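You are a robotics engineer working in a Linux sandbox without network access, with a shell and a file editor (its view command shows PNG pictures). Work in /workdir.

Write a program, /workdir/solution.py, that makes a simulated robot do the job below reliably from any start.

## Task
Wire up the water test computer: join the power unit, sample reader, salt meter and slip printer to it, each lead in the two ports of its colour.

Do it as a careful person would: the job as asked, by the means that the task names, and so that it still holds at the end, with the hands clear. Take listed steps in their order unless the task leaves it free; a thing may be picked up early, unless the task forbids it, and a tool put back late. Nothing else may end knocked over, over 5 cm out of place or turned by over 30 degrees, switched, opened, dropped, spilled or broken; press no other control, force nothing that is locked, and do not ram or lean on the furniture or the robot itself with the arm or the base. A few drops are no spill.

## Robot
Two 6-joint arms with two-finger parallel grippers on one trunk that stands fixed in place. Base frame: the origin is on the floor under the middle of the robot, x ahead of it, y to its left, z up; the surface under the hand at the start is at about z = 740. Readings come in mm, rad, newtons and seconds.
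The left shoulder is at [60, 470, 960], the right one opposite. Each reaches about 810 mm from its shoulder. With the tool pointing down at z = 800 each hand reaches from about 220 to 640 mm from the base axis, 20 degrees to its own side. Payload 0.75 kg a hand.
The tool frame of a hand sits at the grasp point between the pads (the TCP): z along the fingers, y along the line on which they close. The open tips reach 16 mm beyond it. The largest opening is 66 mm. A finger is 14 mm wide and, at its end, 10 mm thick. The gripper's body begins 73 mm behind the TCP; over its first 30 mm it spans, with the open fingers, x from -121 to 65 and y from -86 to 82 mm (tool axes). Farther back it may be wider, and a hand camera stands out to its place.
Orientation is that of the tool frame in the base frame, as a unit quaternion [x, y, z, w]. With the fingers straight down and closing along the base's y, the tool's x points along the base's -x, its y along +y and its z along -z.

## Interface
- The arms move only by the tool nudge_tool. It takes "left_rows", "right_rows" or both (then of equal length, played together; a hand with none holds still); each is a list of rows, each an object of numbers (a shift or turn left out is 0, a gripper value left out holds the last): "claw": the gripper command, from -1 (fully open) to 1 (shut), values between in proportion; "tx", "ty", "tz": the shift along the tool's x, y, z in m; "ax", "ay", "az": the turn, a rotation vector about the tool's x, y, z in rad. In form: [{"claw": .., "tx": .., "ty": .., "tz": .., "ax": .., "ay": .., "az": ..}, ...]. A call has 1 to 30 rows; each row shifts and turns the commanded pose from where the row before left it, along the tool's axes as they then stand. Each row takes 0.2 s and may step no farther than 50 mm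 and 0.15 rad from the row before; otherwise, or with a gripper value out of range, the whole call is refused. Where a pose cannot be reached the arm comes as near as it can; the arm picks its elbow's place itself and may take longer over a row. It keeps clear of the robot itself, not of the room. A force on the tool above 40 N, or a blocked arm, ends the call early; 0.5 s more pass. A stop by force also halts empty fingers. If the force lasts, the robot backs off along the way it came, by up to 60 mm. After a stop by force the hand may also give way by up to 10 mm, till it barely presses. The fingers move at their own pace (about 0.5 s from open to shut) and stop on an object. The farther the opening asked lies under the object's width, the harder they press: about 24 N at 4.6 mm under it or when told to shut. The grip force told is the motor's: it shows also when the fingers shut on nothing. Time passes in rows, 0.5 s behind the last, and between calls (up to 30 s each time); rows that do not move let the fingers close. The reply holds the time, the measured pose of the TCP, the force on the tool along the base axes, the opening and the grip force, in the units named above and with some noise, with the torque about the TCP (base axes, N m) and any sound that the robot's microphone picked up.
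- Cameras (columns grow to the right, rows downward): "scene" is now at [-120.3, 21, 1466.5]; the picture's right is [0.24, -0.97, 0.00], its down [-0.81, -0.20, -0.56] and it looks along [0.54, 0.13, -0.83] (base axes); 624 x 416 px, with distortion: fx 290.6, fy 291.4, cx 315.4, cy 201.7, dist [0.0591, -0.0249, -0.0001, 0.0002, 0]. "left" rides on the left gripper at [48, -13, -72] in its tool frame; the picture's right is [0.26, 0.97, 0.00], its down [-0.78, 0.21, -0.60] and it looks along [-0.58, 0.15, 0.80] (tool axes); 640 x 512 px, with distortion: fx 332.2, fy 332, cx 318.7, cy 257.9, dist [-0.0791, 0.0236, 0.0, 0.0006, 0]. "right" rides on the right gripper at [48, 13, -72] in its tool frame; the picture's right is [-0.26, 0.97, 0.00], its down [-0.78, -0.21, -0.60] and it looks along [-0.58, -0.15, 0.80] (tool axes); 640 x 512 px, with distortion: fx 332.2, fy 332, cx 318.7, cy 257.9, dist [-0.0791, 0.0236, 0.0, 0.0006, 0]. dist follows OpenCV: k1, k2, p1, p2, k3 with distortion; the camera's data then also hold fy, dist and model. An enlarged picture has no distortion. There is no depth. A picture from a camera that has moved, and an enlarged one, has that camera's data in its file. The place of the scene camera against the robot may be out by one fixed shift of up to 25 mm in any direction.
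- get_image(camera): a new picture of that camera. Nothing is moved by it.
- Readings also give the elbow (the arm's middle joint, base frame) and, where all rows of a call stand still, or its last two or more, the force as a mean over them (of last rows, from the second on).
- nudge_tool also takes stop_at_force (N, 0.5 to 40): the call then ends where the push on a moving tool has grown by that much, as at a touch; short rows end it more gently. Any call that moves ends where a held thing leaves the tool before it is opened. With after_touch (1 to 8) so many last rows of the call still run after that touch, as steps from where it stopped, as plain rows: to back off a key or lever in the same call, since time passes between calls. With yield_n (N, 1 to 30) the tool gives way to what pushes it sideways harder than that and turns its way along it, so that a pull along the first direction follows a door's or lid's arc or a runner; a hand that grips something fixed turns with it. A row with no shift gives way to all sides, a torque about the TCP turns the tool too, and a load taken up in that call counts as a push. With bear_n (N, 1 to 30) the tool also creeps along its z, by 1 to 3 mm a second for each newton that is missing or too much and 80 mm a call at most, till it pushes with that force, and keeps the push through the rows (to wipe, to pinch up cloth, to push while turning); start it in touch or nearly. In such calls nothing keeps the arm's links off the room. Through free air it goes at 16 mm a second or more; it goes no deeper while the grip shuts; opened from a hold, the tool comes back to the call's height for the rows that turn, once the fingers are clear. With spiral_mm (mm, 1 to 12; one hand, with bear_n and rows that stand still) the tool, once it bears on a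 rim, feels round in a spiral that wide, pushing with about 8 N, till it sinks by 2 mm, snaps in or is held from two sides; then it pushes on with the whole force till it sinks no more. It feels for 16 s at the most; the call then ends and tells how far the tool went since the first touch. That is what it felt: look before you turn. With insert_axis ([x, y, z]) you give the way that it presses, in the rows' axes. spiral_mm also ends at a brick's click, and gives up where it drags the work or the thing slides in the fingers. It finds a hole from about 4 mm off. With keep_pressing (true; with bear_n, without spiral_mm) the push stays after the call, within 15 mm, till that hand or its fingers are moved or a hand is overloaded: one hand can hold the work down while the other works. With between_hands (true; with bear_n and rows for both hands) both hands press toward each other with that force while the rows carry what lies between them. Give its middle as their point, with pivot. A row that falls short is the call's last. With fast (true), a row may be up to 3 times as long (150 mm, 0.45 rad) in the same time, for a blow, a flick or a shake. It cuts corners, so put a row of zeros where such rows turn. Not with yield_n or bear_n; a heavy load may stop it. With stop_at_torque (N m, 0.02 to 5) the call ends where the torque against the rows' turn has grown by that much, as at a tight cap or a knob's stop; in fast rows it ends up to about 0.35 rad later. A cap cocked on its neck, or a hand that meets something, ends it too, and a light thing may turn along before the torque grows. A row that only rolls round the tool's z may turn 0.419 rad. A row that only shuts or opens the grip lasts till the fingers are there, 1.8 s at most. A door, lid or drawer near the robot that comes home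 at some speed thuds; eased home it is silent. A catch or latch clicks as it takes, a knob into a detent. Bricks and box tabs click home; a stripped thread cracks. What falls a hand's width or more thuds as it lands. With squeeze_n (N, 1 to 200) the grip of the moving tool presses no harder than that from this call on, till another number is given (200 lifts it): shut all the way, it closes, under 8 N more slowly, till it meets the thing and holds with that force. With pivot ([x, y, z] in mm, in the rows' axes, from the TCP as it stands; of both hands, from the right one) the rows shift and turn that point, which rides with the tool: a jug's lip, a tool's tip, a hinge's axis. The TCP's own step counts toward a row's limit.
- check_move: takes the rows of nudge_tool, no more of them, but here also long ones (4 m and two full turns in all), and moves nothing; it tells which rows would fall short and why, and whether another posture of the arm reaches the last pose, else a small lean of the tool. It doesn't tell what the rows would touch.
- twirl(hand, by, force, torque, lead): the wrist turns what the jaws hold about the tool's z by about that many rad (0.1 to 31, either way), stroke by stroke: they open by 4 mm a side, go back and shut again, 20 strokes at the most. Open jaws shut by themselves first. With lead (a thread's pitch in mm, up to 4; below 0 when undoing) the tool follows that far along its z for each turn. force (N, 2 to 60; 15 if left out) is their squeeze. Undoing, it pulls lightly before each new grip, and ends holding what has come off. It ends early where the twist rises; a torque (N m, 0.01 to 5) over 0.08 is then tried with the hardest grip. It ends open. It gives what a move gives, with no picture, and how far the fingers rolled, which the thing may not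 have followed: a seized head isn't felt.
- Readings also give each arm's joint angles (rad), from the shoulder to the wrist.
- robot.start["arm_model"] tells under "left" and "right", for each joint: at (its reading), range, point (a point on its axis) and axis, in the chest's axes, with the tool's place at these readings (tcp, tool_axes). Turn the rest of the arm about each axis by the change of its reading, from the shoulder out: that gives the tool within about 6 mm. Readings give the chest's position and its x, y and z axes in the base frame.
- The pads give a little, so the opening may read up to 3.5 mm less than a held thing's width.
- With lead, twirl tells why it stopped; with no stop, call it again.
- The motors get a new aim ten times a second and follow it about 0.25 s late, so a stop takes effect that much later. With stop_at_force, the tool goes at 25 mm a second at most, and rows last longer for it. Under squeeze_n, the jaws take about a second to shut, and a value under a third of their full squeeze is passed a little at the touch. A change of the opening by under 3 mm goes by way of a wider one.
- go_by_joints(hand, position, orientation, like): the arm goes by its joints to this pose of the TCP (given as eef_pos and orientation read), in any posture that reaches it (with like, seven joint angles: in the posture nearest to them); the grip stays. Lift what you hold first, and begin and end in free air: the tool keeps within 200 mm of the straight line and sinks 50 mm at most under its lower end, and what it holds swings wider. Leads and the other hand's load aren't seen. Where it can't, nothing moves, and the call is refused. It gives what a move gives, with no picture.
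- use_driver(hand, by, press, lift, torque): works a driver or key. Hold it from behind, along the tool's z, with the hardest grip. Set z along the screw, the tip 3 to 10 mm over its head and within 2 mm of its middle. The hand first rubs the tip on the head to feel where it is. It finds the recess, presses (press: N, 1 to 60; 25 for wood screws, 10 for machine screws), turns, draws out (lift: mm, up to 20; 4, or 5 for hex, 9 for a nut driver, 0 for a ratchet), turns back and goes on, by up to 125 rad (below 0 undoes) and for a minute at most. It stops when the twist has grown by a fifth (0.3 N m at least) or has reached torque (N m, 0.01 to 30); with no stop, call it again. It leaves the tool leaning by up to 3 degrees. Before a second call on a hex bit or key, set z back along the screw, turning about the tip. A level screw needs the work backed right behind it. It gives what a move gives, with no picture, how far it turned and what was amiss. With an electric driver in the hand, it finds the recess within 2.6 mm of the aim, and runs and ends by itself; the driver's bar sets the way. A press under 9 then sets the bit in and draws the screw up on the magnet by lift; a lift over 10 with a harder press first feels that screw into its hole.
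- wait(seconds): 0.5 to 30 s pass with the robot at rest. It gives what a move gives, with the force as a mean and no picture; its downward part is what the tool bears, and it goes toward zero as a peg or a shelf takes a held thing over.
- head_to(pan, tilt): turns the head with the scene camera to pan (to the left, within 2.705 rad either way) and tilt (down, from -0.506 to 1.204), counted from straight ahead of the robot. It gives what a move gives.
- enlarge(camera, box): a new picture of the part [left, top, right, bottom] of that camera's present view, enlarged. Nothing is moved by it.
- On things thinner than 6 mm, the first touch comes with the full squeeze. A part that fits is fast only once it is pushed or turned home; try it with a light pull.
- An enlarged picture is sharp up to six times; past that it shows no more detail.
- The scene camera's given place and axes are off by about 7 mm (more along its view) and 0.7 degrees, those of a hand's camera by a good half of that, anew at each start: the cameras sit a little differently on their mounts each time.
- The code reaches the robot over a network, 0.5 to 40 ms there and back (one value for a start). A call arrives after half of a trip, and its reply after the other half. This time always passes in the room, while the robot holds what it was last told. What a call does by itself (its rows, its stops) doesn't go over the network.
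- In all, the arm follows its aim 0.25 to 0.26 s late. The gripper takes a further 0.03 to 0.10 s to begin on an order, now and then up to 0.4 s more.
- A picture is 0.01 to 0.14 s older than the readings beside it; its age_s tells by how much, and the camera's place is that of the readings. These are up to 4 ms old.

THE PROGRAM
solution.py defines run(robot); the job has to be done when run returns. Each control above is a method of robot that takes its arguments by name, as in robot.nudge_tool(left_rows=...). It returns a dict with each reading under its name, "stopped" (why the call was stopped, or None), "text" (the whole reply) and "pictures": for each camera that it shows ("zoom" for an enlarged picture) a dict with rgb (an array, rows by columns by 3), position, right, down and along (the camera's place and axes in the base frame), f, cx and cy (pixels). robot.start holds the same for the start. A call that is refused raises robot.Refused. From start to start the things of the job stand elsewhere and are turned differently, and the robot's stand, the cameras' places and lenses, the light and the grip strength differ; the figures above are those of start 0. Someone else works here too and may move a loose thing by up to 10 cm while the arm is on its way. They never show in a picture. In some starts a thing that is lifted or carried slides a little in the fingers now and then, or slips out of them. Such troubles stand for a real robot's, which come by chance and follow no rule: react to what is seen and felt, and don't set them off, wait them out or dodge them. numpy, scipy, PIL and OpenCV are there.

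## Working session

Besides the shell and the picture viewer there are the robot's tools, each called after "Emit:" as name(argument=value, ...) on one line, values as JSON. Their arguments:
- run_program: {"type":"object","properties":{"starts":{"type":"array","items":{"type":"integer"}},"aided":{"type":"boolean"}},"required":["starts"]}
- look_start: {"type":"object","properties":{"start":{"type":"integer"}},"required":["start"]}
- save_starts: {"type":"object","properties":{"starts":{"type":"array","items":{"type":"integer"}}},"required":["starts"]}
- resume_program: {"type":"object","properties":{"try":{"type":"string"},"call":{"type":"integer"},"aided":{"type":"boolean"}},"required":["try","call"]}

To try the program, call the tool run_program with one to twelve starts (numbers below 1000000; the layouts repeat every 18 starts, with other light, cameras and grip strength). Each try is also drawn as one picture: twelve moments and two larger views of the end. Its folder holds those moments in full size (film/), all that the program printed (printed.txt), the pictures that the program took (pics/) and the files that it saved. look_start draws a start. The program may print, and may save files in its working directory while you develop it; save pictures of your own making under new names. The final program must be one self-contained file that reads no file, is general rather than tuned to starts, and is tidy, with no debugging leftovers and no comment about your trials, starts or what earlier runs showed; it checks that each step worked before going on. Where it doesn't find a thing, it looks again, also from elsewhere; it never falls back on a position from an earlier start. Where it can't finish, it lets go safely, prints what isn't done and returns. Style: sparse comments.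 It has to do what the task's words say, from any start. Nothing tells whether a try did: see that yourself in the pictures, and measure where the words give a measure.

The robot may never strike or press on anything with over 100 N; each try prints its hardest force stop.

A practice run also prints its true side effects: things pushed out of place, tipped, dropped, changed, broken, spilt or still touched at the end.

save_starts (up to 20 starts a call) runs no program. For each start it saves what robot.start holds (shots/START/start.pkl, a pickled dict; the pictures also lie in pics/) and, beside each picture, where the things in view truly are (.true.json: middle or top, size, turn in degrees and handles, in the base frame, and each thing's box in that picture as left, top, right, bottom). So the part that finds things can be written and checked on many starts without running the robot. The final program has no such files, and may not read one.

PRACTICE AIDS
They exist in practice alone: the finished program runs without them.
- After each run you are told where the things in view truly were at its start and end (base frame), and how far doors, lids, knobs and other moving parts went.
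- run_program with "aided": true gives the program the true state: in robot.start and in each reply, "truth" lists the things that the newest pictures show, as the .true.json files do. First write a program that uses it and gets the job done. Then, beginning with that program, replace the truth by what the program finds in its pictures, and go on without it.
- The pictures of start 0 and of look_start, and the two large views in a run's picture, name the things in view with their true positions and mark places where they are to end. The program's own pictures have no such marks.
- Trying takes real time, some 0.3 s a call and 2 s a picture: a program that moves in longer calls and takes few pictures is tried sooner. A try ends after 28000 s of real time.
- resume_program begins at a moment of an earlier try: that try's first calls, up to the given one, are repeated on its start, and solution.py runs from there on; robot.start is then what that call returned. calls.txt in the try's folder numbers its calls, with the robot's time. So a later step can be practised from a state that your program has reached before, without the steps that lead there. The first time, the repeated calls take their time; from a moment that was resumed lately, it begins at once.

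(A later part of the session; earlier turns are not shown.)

View /workdir/v/m.png

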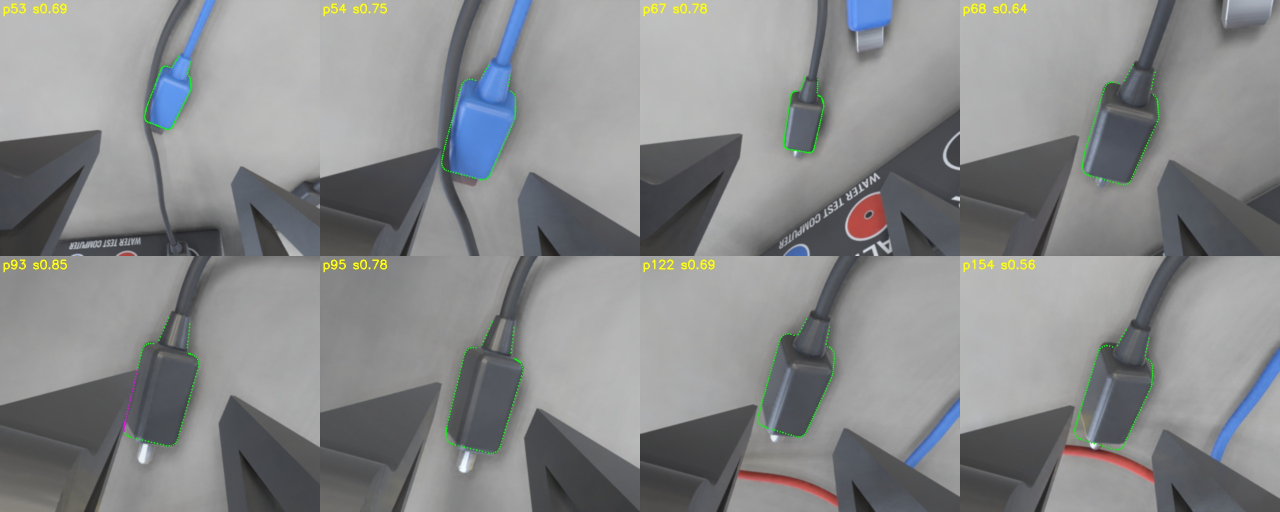

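```bash
cd /workdir; wc -l src/*; cat src/e_hands.py
```

```text
  124 src/a_geom.py
  514 src/b_vision.py
  228 src/c_arm.py
  236 src/d_bench.py
  408 src/e_hands.py
  291 src/f_job.py
   92 src/z_debug.py
 1893 total


STAND_OFF = 50.0
HOME_GAP = 0.95
# Openings read on a plug that lies flat, and on one that lies on its side.
FLAT, ON_SIDE = (15.6, 18.0), (12.5, 15.6)
OPENING = 27
# Places along a plug at which to grip it, and the square mm of leads there that count as none.
PLACES = np.arange(-23, 32, 2.0)
CLEAR = 10.0


def grasp_frame(tilt, flip=0):
    """The tool's pose in the plug's frame."""
    return shift(-1, 0, -2.5) @ hand_axes(flip, tilt) @ shift(z=-16)


def front_edge(grasp):
    """How far forward in the plug's frame the fingers reach, up to the height of a device."""
    return apply(grasp, [[-7, 0, 16], [-28, 0, -44]])[:, 0].max()


def register(bench, arm, near):
    """Ties the arm's frame to the scene camera's by looking at a free port near this y."""
    for port in sorted((p for p in bench.ports if not p.filled), key=lambda p: abs(p.place[1, 3] - near))[:3]:
        stands = [port.place @ shift(-95, 0, 35) @ hand_axes(0, tilt) for tilt in (20, 35)]
        costs = bench.strain(arm, stands)
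        if costs.min() > AWKWARD:
            continue
        arm.travel(arm.frame @ stands[int(costs[0] > costs[1] + 2)], opening=66)
        guess = arm.frame @ port.place
        fit = fit_port(arm.look(guess[:3, 3], 70), port.colour, guess, 40, (30, 30, 30, 5, 5, 10))
        note("register", arm.side, fit.pose[:3, 3] - port.place[:3, 3], fit.support)
        if fit.support > 0.7:
            arm.frame = pose(fit.pose[:3, 3] - port.place[:3, 3])
            port.place = pose(port.place[:3, 3]) @ turn(z=heading(fit.pose))
            return


class Pick:
    """Taking one plug. Poses are in the arm's frame."""

    def __init__(self, bench, arm, colour, guess, grasp):
        self.bench, self.arm, self.colour, self.plug, self.grasp = bench, arm, colour, guess, grasp
        self.limit = max(AWKWARD, self.strain(self.at())[0]) + AWKWARD / 2

    def at(self, x=-1, y=0, z=0):
        return self.plug @ shift(x + 1, y, z) @ self.grasp

    def lying(self):
        """The plug's pose in the scene camera's frame, which knows the table's height better."""
        return on_the_table(inv(self.arm.frame) @ self.plug)

    def strain(self, *tools):
        return self.bench.strain(self.arm, self.lying() @ inv(self.plug) @ np.array(tools))

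    def reaches(self, *tools):
        return self.strain(*tools) < self.limit

    def sight(self):
        """Finds the plug from above, and tells how many square mm of leads are in the fingers' way along it."""
        bench, arm, guess = self.bench, self.arm, self.plug
        for radius in (70, 160):
            view = arm.look(guess[:3, 3], radius)
            near = lambda p: np.linalg.norm(p - guess[:3, 3]) < 0.7 * radius and bench.on_table(apply(inv(arm.frame), p))
            found = [f for f in search_plugs(view, self.colour, near, guess) if f[0] > 0.5]
            if found:
                break
        else:
            bench.sightings.append((self.colour, self.lying(), False))
            raise Trouble(f"no {self.colour} plug lies where it was seen")
        score, plug = max(found, key=lambda f: f[0] - distance(f[1], guess) / 250)
        fit = fit_plug(view, self.colour, plug, (6, 6, 6, 4, 4, 10))
        self.plug = level(fit.pose) if fit.support > 0.4 else plug
        note("plug", self.colour, score, fit.support, to_vector(inv(guess) @ fit.pose))
        if distance(self.plug, guess) > 45 or abs(heading(inv(guess) @ self.plug)) > 70 or not self.reaches(self.at())[0]:
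            bench.sightings.append((self.colour, self.lying(), True))
            raise Trouble(f"the {self.colour} plug lies otherwise than it seemed")
        shadow = lead_shadow(view, self.colour, self.plug)
        arm.move(self.at(z=24), opening=OPENING, rest=2)
        view = arm.look(self.plug[:3, 3], 42)
        fit = fit_plug(view, self.colour, self.plug, (3, 3, 3, 4, 5, 4))
        if fit.support > 0.4:
            self.plug = level(fit.pose)
        shadow = np.minimum(shadow, lead_shadow(view, self.colour, self.plug))
        clutter = 13 * ndimage.uniform_filter1d(shadow.sum(1), 13, 0).max(1)
        note("plug2", to_vector(inv(self.plug) @ fit.pose), fit.support, "clutter", clutter[7:63:4].astype(int).tolist())
        return np.interp(PLACES, AROUND[:, 0, 0, 0], clutter)

    def close(self, x, y=0, z=0, wider=0):
        arm, target = self.arm, self.at(x, y, z)
        for opening in OPENING + wider + 2 * abs(y) + np.array([0, 12]):
            arm.move(self.at(x, y, 24), self.at(x, y, z + 4), opening=opening, rest=1)
            arm.move(target, rest=2)
            miss = arm.tool[:3, 3] - target[:3, 3]
            note("miss", miss)
            # A finger that lands on the plug stays 10 mm too high, one that meets the table less.
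            if miss[2] < 8:
                break
        if np.any(np.abs(miss) > (2.2, 2.2, 1.3)):
            arm.move(raised(target, miss[2] * (miss[2] > 4)), rest=2)
        if arm.grip(0):
            arm.grip(opening)
            arm.move(self.at(x, y, 3))
            arm.grip(0)
        note("grip", x, y, arm.width)

    def hold(self):
        """The pads have centred the plug and squared it up."""
        off = to_vector(self.grasp @ inv(self.arm.tool) @ self.plug)
        self.arm.held = inv(self.grasp) @ from_vector(off * [1, 0, 1, 0, 1, 0])
        self.arm.taken = self.lying(), self.colour

    def let_go(self):
        self.arm.grip(30)
        self.arm.move(raised(self.arm.tool, 55))
        self.arm.grip(62)

    def draw_back(self, x, veer=0):
        """Slides the gripped plug out from under what lies on it."""
        ends = [self.plug @ shift(-45 * share, 30 * veer * share) @ turn(z=-25 * veer * share) for share in (1, 0.7, 0.4)]
        tool = shift(x + 1, 0, 2) @ self.grasp
        self.plug = next((end for end in ends if self.reaches(end @ tool)[0]), self.plug)
        self.arm.move(self.plug @ tool, pace=10, free=False)

    def topple(self, side):
        """Pushes a plug that lies on its side over by its upper edge."""
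        self.arm.grip(40)
        self.arm.move(self.at(z=7), rest=1)
        self.arm.move(self.at(y=28 * side, z=7), pace=6, free=False)
        self.arm.move(self.at(y=20 * side, z=10), self.at(z=55))
        self.arm.grip(62)

    def take(self, foremost, luck):
        arm, askew, lower, towed_from, shunned = self.arm, 0, 0, None, np.zeros(len(PLACES))
        # Fingers that do not close square to the plug need more room and may hold it by its edges.
        skew, _, roll = np.abs(self.grasp[:3, 1])
        arm.travel(self.at(z=55), opening=62)
        for attempt in range(7):
            clutter = self.sight()
            # Dragging near a finished lead could pull that lead out.
            hemming = self.bench.hemming(self.lying()[:3, 3])
            side, penned = (-1) ** (attempt + luck), hemming > PENNED
            no_tow = penned or towed_from is not None and distance(towed_from, self.plug) < 12
            cost = np.maximum(clutter - CLEAR, 0) + np.abs(PLACES + 3) / 8 + (4 + 100 * no_tow) * (PLACES < -7) + shunned
            best = np.argmin(cost + 1000 * ((PLACES > foremost) | ~self.reaches(*(self.at(x) for x in PLACES))))
            x = PLACES[best]
            self.close(x, 6 * side * askew, -lower, 24 * skew)
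            flat, beset = FLAT[0] <= arm.width < FLAT[1] + 24 * skew + 12 * roll, clutter[best] > 3 * CLEAR
            askew = int(arm.width > FLAT[1] and clutter[best] < CLEAR)
            lower = min(lower + 3 * (arm.width < 3), 5)
            if flat and x >= -7 and (no_tow or not beset or attempt > 2):
                self.hold()
                self.bench.sightings = [s for s in self.bench.sightings if s[0] != self.colour or not s[2]]
                if clutter[PLACES > x].max() > 1.5 * CLEAR and not penned:
                    note("DRAW BACK")
                    self.draw_back(x)
                return
            towed_from = None
            if x >= -7 and ON_SIDE[0] < arm.width < ON_SIDE[1]:
                note("TOPPLE")
                self.topple(side)
                continue
            if flat or hemming < 0 and arm.width > 3 and (arm.width < FLAT[1] or attempt > 1):
                note("TOW")
                towed_from = self.plug
                self.draw_back(x, side * (beset or attempt > 1))
                shunned[:] = 0
            else:
                shunned += 12 * (np.abs(PLACES - x) < 5) * (arm.width > 3)
            self.let_go()
        raise Trouble(f"the fingers did not close cleanly on the {self.colour} plug")


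def lay_down(arm, spot, height=CRUISE):
    target = arm.frame @ spot @ inv(arm.held)
    arm.travel(raised(target, 10), height=height)
    arm.move(raised(target, -1.5), pace=6, free=False)
    arm.drive([arm.tool])
    arm.grip(30)
    arm.move(raised(arm.tool, 40))


class Insertion:
    """Putting the held plug into a port. Places are those of the pin's tip in the port's frame."""

    # Deeper than this, the tip is in the hole and not on the face.
    ENTERED = 4.0

    def __init__(self, bench, arm, port, grasp):
        self.bench, self.arm, self.port, self.colour, self.grasp = bench, arm, port, port.colour, grasp
        self.place = arm.frame @ port.place
        self.length = PIN[port.colour][0]
        self.pin = shift(BODY[0] + self.length)

    def at(self, x, y=0, z=0):
        return self.place @ shift(x, y, z) @ inv(self.arm.held @ self.pin)

    def tip(self):
        return (inv(self.place) @ self.arm.tool @ self.arm.held @ self.pin)[:3, 3]

    def find_port(self):
        """Looks for the port, which may have shifted and turned, from one stand after another."""
        arm, fits = self.arm, []
        for side, radius, reach in ((0, 50, 16), (15, 80, 28), (-15, 80, 28)):
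            if side:
                arm.move(self.at(-STAND_OFF, side, -14))
            view = arm.look(self.place[:3, 3], radius)
            view.hide_plug(arm.tool @ arm.held, self.colour)
            for yaw in (0, -15, 15):
                fits.append(fit_port(view, self.colour, self.place @ turn(z=yaw), reach, (reach, reach, reach, 3, 3, 6)))
                note("port", to_vector(inv(self.place) @ fits[-1].pose), fits[-1].support, fits[-1].count)
                if fits[-1].support > 0.85 and fits[-1].count > 60:
                    return fits[-1].pose
        best = max(fits, key=lambda fit: fit.support * min(fit.count, 70))
        if best.support < 0.55:
            raise Trouble(f"{self.port} is not where it was seen")
        return best.pose

    def find_held(self):
        """Finds how the plug sits in the fingers, from lower down if it merges with the disc behind it."""
        arm, found = self.arm, [(0.45, self.arm.held)]
        for lower in (False, True):
            if lower:
                arm.move(self.at(-STAND_OFF - 15, 0, -17))
            plug = arm.tool @ arm.held
            fit = fit_held(arm.look(plug[:3, 3], 36), self.colour, plug, search=lower)
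            note("held", to_vector(inv(plug) @ fit.pose), fit.support, fit.count)
            found.append((fit.support, inv(arm.tool) @ fit.pose))
            if fit.support > 0.78:
                break
        return max(found, key=lambda f: f[0])[1]

    def approach(self, height):
        """Goes to the stand-off, and checks there that the plug can go in as it is held."""
        arm, port = self.arm, self.port
        arm.travel(self.at(-STAND_OFF, 0, -5), height=height)
        arm.held = self.find_held()
        self.place = self.find_port()
        port.place = pose(port.place[:3, 3]) @ turn(z=heading(self.place))
        off = to_vector(self.grasp @ arm.held)
        strain = self.bench.strain(arm, port.place @ inv(level(self.place)) @ self.at(self.length))[0]
        # Seen from behind, a plug hides its port.
        tilt = np.degrees(np.arcsin(arm.held[2, 0]))
        askew = max(-off[2] / 7, abs(off[4]) / 0.3, (tilt - 38) / 15) > 1 + port.failures / 4
        note("front edge", front_edge(inv(arm.held)))
        if askew or strain > (2 + port.failures) * AWKWARD or front_edge(inv(arm.held)) > BODY[0] - 2:
            raise Trouble(f"the {self.colour} plug sits badly in the fingers")

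    def sight(self):
        """Renews the places of plug and port from one picture of both."""
        arm, gap = self.arm, -self.tip()[0]
        view = arm.look(apply(self.place, [-16 - gap / 2, 0, 0]), 34 + gap / 2)
        plug = arm.tool @ arm.held
        fit = fit_held(view, self.colour, plug)
        if fit.support < 0.4:
            fit = fit_held(view, self.colour, plug, search=True)
        slid = distance(plug @ self.pin, fit.pose @ self.pin)
        note("held", to_vector(inv(plug) @ fit.pose), fit.support, fit.count, slid)
        if fit.support > 0.7 and slid > 1.2:
            arm.held = inv(arm.tool) @ fit.pose
        view.hide_plug(arm.tool @ arm.held, self.colour)
        fit = fit_port(view, self.colour, self.place, 5, (4, 4, 4, 2, 2, 2), 20)
        note("near", to_vector(inv(self.place) @ fit.pose), fit.support, fit.count, "tip", to_vector(inv(fit.pose) @ arm.tool @ arm.held @ self.pin))
        if fit.support < 0.7:
            wide = fit_port(view, self.colour, self.place, 16, (10, 16, 16, 2, 2, 2))
            note("wide", to_vector(inv(self.place) @ wide.pose), wide.support, wide.count)
            fit = wide if wide.support > 0.85 else fit
        if fit.support > 0.55:
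            self.place = fit.pose

    def push(self, x, y, z, force=0):
        """A stretched arm's own friction may trip the force stop, which does no harm here."""
        try:
            if force:
                self.arm.press(self.at(x, y, z), force * self.place[:3, 0])
            else:
                self.arm.move(self.at(x, y, z), pace=3, rest=2, free=False)
        except Trouble:
            if self.arm.held is None:
                raise

    def enter(self, width):
        """Presses the pin lightly on the face and steers it round the mouth till it goes in."""
        trim, last = np.array([0, 0.4]), np.inf
        for step, aim in enumerate(np.vstack([np.zeros((3, 2)), width * ring(7)[[2, 4, 6, 1, 3, 5, 0]] * [1, 1.3]])):
            x, *across = self.tip()
            if x > min(self.length - 4, 6.5):
                return
            if x < max(self.ENTERED - 0.8, last + 0.3):
                trim = np.clip(0.7 * trim + 0.6 * (aim - across), -3, 3) if step else trim
                across = aim + trim
            self.push(max(x, 0.5) + min(3.4 + 0.3 * step, 5), *across)
            last = x
            note("enter", self.tip(), self.arm.force)

    def seat(self, tries=6):
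        """Pushes on along the hole, harder and rocking at each stall, till the plug has snapped in and is home."""
        arm, stalls, after, line = self.arm, 0, 0, self.tip()[1:]
        while stalls < tries and after < 2:
            x, *across = self.tip()
            if x > self.length + 5 + 2 * arm.snapped or after and x > self.length + 2.5:
                break
            if np.abs(across - line).max() > 4 and not arm.snapped:
                break
            after += arm.snapped
            y, z = across if arm.snapped else (across + line) / 2
            rock = (stalls > 1 and not arm.snapped) * (-1) ** stalls
            self.push(x + 1, y + 0.6 * rock, z, force=8 + stalls * (1 if arm.snapped else 2))
            note("seat", self.tip(), arm.force, arm.snapped)
            stalls += self.tip()[0] < x + 1.0 and not arm.snapped

    def release(self):
        arm = self.arm
        self.port.filled = True
        arm.drive([arm.tool])
        arm.grip(30)
        arm.move(raised(arm.tool, 45))

    def run(self, height):
        arm = self.arm
        arm.snapped = False
        self.approach(height)
        for attempt in range(3):
            for x in (-22, -8, -1):
                arm.move(self.at(x, 0, 0.3), pace=8, rest=2)
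                self.sight()
            self.enter(0.7 + 0.55 * attempt)
            self.sight()
            if self.tip()[0] > self.ENTERED and np.abs(self.tip()[1:]).max() < 4:
                self.seat()
            if arm.snapped:
                drift = self.place[:3, 3] - (arm.frame @ self.port.place)[:3, 3]
                arm.frame = pose(np.clip(drift / 2, -3, 3)) @ arm.frame
                self.port.insertion = self
                return self.release()
            note("BACK OUT")
            depth, *across = self.tip()
            # A pin that stalled this early was still on the face, which is farther off than it looked.
            if self.ENTERED < depth < self.ENTERED + 3:
                self.pin = self.pin @ shift(2 - depth)
            self.push(-6, *across)
        raise Trouble(f"the plug did not snap into {self.port}")

    def gap(self, back=0, height=50):
        """Looks from above how far the plug stands off the face, which may have shifted and turned; and how sure that is."""
        arm = self.arm
        for radius, reach, yaws in ((45, 10, [0]), (90, 45, range(-24, 25, 8)), (45, 10, [0, -5, 5])):
            plug = self.place @ shift(-BODY[0])
            stand = plug @ shift(-back) @ self.grasp
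            arm.travel(raised(stand, 50), opening=62)
            if back:
                arm.move(raised(stand, height))
            view = arm.look(plug[:3, 3], radius)
            fits = [fit_seated(view, self.colour, self.place @ turn(z=yaw), reach) for yaw in yaws]
            rim, fit = max(fits, key=lambda pair: pair[0].support + pair[1].support)
            gap = max(front_gap(view, rim.pose), -(inv(rim.pose) @ fit.pose)[0, 3] - BODY[0])
            note("inspect", str(self.port), "gap", gap, rim.support, rim.count, fit.support, to_vector(inv(self.place) @ rim.pose), to_vector(inv(rim.pose) @ fit.pose)[1:], height)
            if rim.support > 0.7:
                self.place = pose(rim.pose[:3, 3]) @ turn(z=heading(rim.pose) - heading(self.place)) @ pose(axes=self.place[:3, :3])
            if rim.support > 0.8 and radius < 90:
                return gap, fit.support
        raise Trouble(f"{self.port} is not where it was")

    def inspect(self):
        """Looks whether the plug is still home. If not, presses it home, or takes it away if it hangs by its pin."""
        arm = self.arm
        for attempt in range(3):
            gap, support = self.gap()
            if gap < HOME_GAP + 0.25 * attempt or attempt == 2:
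                return gap < HOME_GAP + 0.5
            self.gap(14, 18)
            hangs = gap > 4.5 and support < 0.45
            pick = Pick(self.bench, arm, self.colour, self.place @ shift(-BODY[0] - min(gap, 8)), self.grasp)
            pick.close(-3 + 2 * attempt, z=-9 if hangs else -3, wider=7)
            if not FLAT[0] <= arm.width < FLAT[1] + 0.5 + 4 * hangs:
                self.port.filled = arm.width > 3 or support > 0.5
                pick.let_go()
                if not self.port.filled:
                    return False
                continue
            self.port.filled = arm.snapped = False
            pick.hold()
            if hangs:
                raise Trouble(f"the plug hung out of {self.port}")
            self.seat(4 + 2 * attempt)
            self.release()


def recover(bench, arm):
    """Lays down whatever is held, clear of devices and leads, and parks the arm."""
    try:
        if arm.held is not None:
            plug = inv(arm.frame) @ level(arm.tool @ arm.held)
            back = shift(min(0, -75 - bench.depth(plug[:3, 3])))
            arm.move(back @ arm.tool, pace=8)
            spots, costs, _ = bench.clear_spots(*arm.taken)
            costs += (distance(spots, on_the_table(shift(-30) @ back @ plug)) / 45) ** 2
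            costs += (wrap(heading(spots) - heading(plug)) / 30) ** 2 + bench.strain(arm, spots @ inv(arm.held))
            lay_down(arm, spots[np.argmin(costs)])
    except Trouble:
        pass
    for _ in range(3):
        try:
            arm.grip(34)
            return arm.park()
        except Trouble:
            continue
```

```bash
cd /workdir; cat src/f_job.py
```

```text
AWKWARD = 10.0
PORT_TILTS = (14, 20, 26, 32, 38, 44)
RELAY_TILTS = (-15, 0, 14, 20, 26, 38)
# A plug that intrudes by more mm than this is moved out of the way.
IN_THE_WAY = 22.0


class Job:
    def __init__(self, robot):
        self.arms = [Arm(robot, side) for side in ("left", "right")]
        self.bench = Bench(robot, self.arms)
        self.order, self.doubtful, self.uppers = [], [], []
        self.untanglings = 0
        self.faults = (Trouble, robot.Refused, ValueError, IndexError, cv2.error)

    def cost(self, arm, tools):
        cost = self.bench.strain(arm, tools)
        return cost + 100 * (cost > AWKWARD)

    def direct_ways(self, plugs, port):
        """Each arm and grasp, with what it costs to take each of these plugs straight to the port."""
        for arm, tilt in itertools.product(self.arms, PORT_TILTS):
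            grasp = grasp_frame(tilt)
            tools = [port.place @ shift(-gap) @ grasp for gap in (BODY[0], STAND_OFF + 25)]
            at_port = self.cost(arm, tools).max() + excess((arm.stretch(arm.frame @ tools[0]) - 0.85) / 0.035)
            if at_port < 150:
                yield at_port + self.cost(arm, plugs @ grasp) + ((tilt - 22) / 16) ** 2, arm, grasp

    def onward(self, plugs, port):
        return np.min([np.full(len(plugs), 300)] + [way[0] for way in self.direct_ways(plugs, port)], 0)

    def intrusion(self, port, points):
        """By how many mm this port's plug, lying at these points, is in the way of the plugs that go in before it."""
        earlier = self.order[:self.order.index(port)]
        worst = self.bench.intrusion(earlier, points)
        for first in (p for p in earlier if p.colour == port.colour):
            # On the wrong side of its other end, a lead would loop over itself.
            x, y = np.moveaxis(points[..., :2] - first.place[:2, 3], -1, 0)
            worst = np.maximum(worst, SIDE_ROOM + x / 4 - y * np.sign(port.place[1, 3] - first.place[1, 3]))
        return worst

    def relay_grasps(self, plug, limit):
        """Arms and grasps that reach the plug. Close to the plate the fingers may also lean or turn away from it."""
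        twists = [(0, 0)] + [(-25, 0), (25, 0), (0, -30), (0, 30)] * int(plug[0, 3] < PLATE_FRONT + 75)
        found = []
        for arm, tilt, flip, (roll, skew) in itertools.product(self.arms, RELAY_TILTS, (0, 180), twists):
            grasp = turn(roll, 0, skew) @ grasp_frame(tilt, flip)
            cost = self.cost(arm, plug @ grasp)[0]
            if cost < limit:
                found.append((cost + ((tilt - 14) / 16) ** 2 + flip / 90 + (abs(roll) + abs(skew)) / 6, arm, grasp, flip))
        return sorted(found, key=lambda f: f[0])[:24]

    def relay_ways(self, port, wish):
        """Each arm and grasp, with the best spot to lay the port's plug down at and the cost of that."""
        plug = port.plug
        spots, costs, swept = self.bench.clear_spots(plug, port.colour)
        for end in (p.place if p.filled else p.plug for p in self.bench.ports_of(port.colour) if p is not port):
            costs += 0 if end is None else excess((distance(spots, end) - LEAD + 100) / 20)
        costs += distance(spots, plug) / 150
        # A plug stays as it is laid only if it points away from its lead.
        ahead, aside, _ = apply(inv(plug), spots[:, :3, 3]).T
        bearing = heading(plug) + np.degrees(np.arctan2(aside, 130 + np.maximum(ahead, 0)))
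        twist = wrap(bearing - heading(spots))
        costs += excess((np.abs(twist) - 25) / 25)
        if wish:
            intrusion = self.intrusion(port, spots[:, :3, 3])
            costs += wish(spots) + 14 * swept + np.minimum(excess(intrusion / 7), 6 + np.abs(intrusion) / 6)
        else:
            costs += swept + np.clip(self.bench.hemming(spots[:, :3, 3]) - PENNED, 0, 30) / 10
            costs += sum(np.maximum(45 - distance(spots, tried), 0) / 3 for tried in port.relays)
        best = np.argsort(costs)[:1500 if wish else 3500]
        spots, costs = spots[best], costs[best]
        sprung = spots @ np.array([turn(z=angle) for angle in np.clip(0.7 * twist[best], -25, 25)])
        onward = np.maximum(self.onward(spots, port), np.minimum(self.onward(sprung, port), 7))
        costs += np.minimum(onward / 3, 3) if wish else onward
        best = np.argsort(costs)[:1500]
        spots, costs = spots[best], costs[best]
        for at_plug, arm, grasp, flip in self.relay_grasps(plug, 100 + (0 if wish else 3 * AWKWARD)):
            swing = np.abs(wrap(heading(spots) + flip) - wrap(heading(plug) + flip))
            total = costs + 2 * self.cost(arm, spots @ grasp) + 300 * (swing > 160)
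            yield at_plug + total.min() + 6 + 5 * len(port.relays), arm, grasp, spots[np.argmin(total)]

    def plan(self, port, wish=None):
        """How to take the port's plug to the port or, with a wish, to the spot on the table that costs least by it.

        Gives the port, the arm, its grasp, and the spot if the plug is to be laid down; None if no arm reaches.
        """
        plug = port.plug
        ways = [] if wish else [(cost[0], arm, grasp, None) for cost, arm, grasp in self.direct_ways(plug[None], port)
                                if cost[0] < 100 + 3 * AWKWARD]
        if min((way[0] for way in ways), default=np.inf) > 7 or port.failures > 2:
            ways += self.relay_ways(port, wish)
        luck = np.random.default_rng(port.failures)
        ways.sort(key=lambda way: way[0] + luck.uniform(0, 2 * port.failures))
        for cost, arm, grasp, spot in ways[:10]:
            goal = port.place @ shift(-BODY[0]) if spot is None else spot
            start, end = (arm.frame @ T @ grasp for T in (plug, goal))
            if arm.can_follow([raised(start, 60), start, raised(start, 60), raised(end, 30), end]):
                note("plan", str(port), plug, arm.side, "tilt", np.degrees(np.arcsin(grasp[0, 2])), "cost", cost, "spot", spot, "wish" if wish else "")
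                port.relays += [spot] * (spot is not None and not wish)
                port.failures += spot is not None and len(port.relays) > 3
                port.waits += bool(wish)
                return port, arm, grasp, spot
        return None

    def carrying_height(self, port):
        """Lifted high, a lead that is in at its other end does not sweep the table, but it lifts what lies across it."""
        other, = (p for p in self.bench.ports_of(port.colour) if p is not port)
        across = self.bench.hemming(other.place[:3, 3]) > SIDE_ROOM and self.bench.hemming(port.plug[:3, 3]) < PENNED
        return HIGH if other.filled and not across else CRUISE

    def carry(self, port, arm, grasp, spot):
        try:
            if port.failures and spot is None:
                register(self.bench, arm, port.place[1, 3])
            foremost = BODY[0] - 7.5 - front_edge(grasp) if spot is None else 5
            Pick(self.bench, arm, port.colour, arm.frame @ port.plug, grasp).take(foremost, port.failures)
            if spot is None:
                Insertion(self.bench, arm, port, grasp).run(self.carrying_height(port))
            else:
                lay_down(arm, spot, self.carrying_height(port))
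                port.last_plug = spot
        except self.faults:
            port.failures += 1
            raise

    def assign(self, colour):
        """Gives the open ports of a colour their plugs, and tells both ports, the one nearer to the plugs first."""
        plugs = self.bench.loose[colour]
        near, far = sorted(self.bench.ports_of(colour), key=lambda p: (not p.filled, sum(distance(p.place, T) ** 2 for T in plugs)))
        side = np.sign(far.place[1, 3] - near.place[1, 3])
        skip = near.filled or len(plugs) == 1 and distance(far.last_plug, plugs[0]) < distance(near.last_plug, plugs[0])
        plugs = [None] * int(skip) + sorted(plugs, key=lambda T: side * T[1, 3] - 0.3 * T[0, 3]) + [None] * 2
        for port, plug in zip((near, far), plugs):
            port.plug, port.last_plug = plug, port.last_plug if plug is None else plug
        return near, far

    def arrange(self):
        """Gives each port its turn.

        The inner devices' leads go in at one end first and are completed last. In between, the outer leads
        are laid across them one after the other, so that no loose plug has to be taken from under a lead.
        """
        bench = self.bench
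        middle = np.mean([p.place[1, 3] for p in bench.ports if p.on_computer])
        pairs = sorted((self.assign(c) for c in COLOURS if bench.ports_of(c)), key=lambda pair: max(abs(p.place[1, 3] - middle) for p in pair))

        def hindrance(pair):
            others = [p.plug[:3, 3] for outer in pairs[2:] for p in outer if p not in pair and p.plug is not None]
            return (-sum(p.filled for p in pair), sum(p.plug is None for p in pair),
                    max(bench.intrusion(pair, np.reshape(others, (-1, 3))), default=0))

        order = [near for near, _ in pairs[:2]] + [p for pair in sorted(pairs[2:], key=hindrance) for p in pair]
        order += [far for _, far in pairs[1::-1]]
        self.order = sorted(order, key=lambda p: 0 if p.filled else p.failures // 3)

    def toward(self, port):
        """The next move toward plugging this port: first the plugs that are in its way are moved off."""
        later = [p for p in self.order[self.order.index(port) + 1:] if p.plug is not None and p.waits + p.failures < 4]
        for other in sorted(later, key=lambda p: p.colour != port.colour):
            own = [p for p in self.order[:self.order.index(other)] if p.colour == port.colour]
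            in_way = lambda T: self.intrusion(other, T[:3, 3]) if other.colour == port.colour else self.bench.intrusion(own, T[:3, 3])
            if in_way(other.plug) > IN_THE_WAY:
                move = self.plan(other, lambda spots: 0)
                if move and in_way(move[-1]) < in_way(other.plug) - IN_THE_WAY:
                    return move
                note("not moved", str(other), in_way(other.plug))
        return self.plan(port)

    def far_pair(self):
        """The inner ports of the two leads that end up wide apart: hooked together, these would not reach."""
        for left, right in itertools.permutations(filter(None, map(self.bench.ports_of, COLOURS)), 2):
            if left[0].place[1, 3] - right[1].place[1, 3] > 100:
                return left[0], right[1]
        return ()

    def untangle(self, left, right):
        """The move that takes the upper of two crossed leads off the lower, if they are crossed."""
        if left.plug is None or right.plug is None or self.untanglings > 8:
            return None
        self.untanglings += 1
        if left.plug[0, 3] > right.plug[0, 3]:
            overlap = (inv(left.plug) @ right.plug)[1, 3]
        else:
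            overlap = -(inv(right.plug) @ left.plug)[1, 3]
        if not self.uppers and self.untanglings < 3:
            plausible = lambda count: overlap > -20 if count % 2 else overlap <= 0
            uppers = self.bench.crossings((left.colour, right.colour), (left.plug, right.plug), plausible)
            crossed = overlap + 20 * (len(uppers) % 2) > 0
            # The black lead is seen more surely where it lies on top.
            self.uppers = sorted(uppers, key=lambda colour: colour != "black")[:1] if crossed else uppers[:2]
        else:
            crossed = overlap > 0
            self.uppers = self.uppers if len(self.uppers) % 2 == crossed else self.uppers[1:]
        uppers = self.uppers
        note("untangle", uppers, overlap)
        if not crossed and len(set(uppers)) < 2:
            self.untanglings = np.inf
            return None
        upper, lower = (right, left) if uppers[:1] == [right.colour] else (left, right)
        side = 1 if (upper is left) == crossed else -1
        if crossed and len(set(uppers)) < 2 and side * (upper.place[1, 3] - lower.plug[1, 3]) > 40:
            return self.toward(upper)
        beyond = lambda spots: side * (inv(lower.plug) @ spots)[..., 1, 3]
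        outer, = (p for p in self.bench.ports_of(upper.colour) if p is not upper)
        if crossed and outer.plug is not None and beyond(outer.plug) < 100 and outer.waits < 3:
            return self.plan(outer, lambda spots: excess((130 - beyond(spots)) / 4))
        return self.plan(upper, lambda spots: ((beyond(spots) - 55) / 7) ** 2)

    def next_move(self):
        self.bench.survey()
        self.arrange()
        port = next((p for p in self.order if p.plug is not None and p.failures < 10), None)
        if port is None:
            return None
        pair = self.far_pair()
        move = port in pair and self.untangle(*pair) or self.toward(port)
        if move is None:
            port.failures += 1
            raise Trouble(f"no arm reaches the {port.colour} plug")
        return move

    def plug_in(self):
        idle = 0
        for _ in range(70):
            try:
                move = self.next_move()
                if move:
                    self.carry(*move)
            except self.faults as trouble:
                print(f"Trouble: {trouble}.")
                if not isinstance(trouble, Trouble): note("EXCEPTION", __import__("traceback").format_exc())
                self.clear_hands()
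                continue
            idle = 0 if move else idle + 1
            if idle > 2 or idle and all(p.filled for p in self.bench.ports):
                return

    def clear_hands(self):
        for arm in self.arms:
            recover(self.bench, arm)

    def inspect(self):
        """Goes over all plugs that are in, since a tug on a lead loosens a plug without a sound."""
        self.doubtful = []
        for arm in self.arms:
            for port in sorted(self.bench.ports, key=lambda p: arm.sign * p.place[1, 3]):
                try:
                    if port.filled and port.insertion.arm is arm and not port.insertion.inspect():
                        self.doubtful.append(port)
                except self.faults as trouble:
                    print(f"Trouble: {trouble}.")
                    if not isinstance(trouble, Trouble): note("EXCEPTION", __import__("traceback").format_exc())
                    self.doubtful.append(port)
                    recover(self.bench, arm)
            recover(self.bench, arm)
        return not self.doubtful

    def work(self):
        bench = self.bench
        for arm in self.arms:
            arm.park()
        for arm in self.arms:
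            arm.calibrate()
            arm.park()
        bench.find_ports()
        for arm in self.arms:
            register(bench, arm, 190 * arm.sign)
            arm.park()
        for _ in range(3):
            self.plug_in()
            if self.inspect():
                return

    def report(self):
        missing = [str(p) for p in self.bench.ports if not p.filled or p in self.doubtful]
        missing += [f"the {c} ports (not found)" for c in COLOURS if not self.bench.ports_of(c)]
        print("Not done: no plug is surely home in " + ", ".join(missing) + "." if missing else "All four leads are plugged in.")


def run(robot):
    job = Job(robot)
    try:
        job.work()
    except job.faults as trouble:
        print(f"Trouble: {trouble}.")
        if not isinstance(trouble, Trouble): note("EXCEPTION", __import__("traceback").format_exc())
    job.clear_hands()
    job.report()
```

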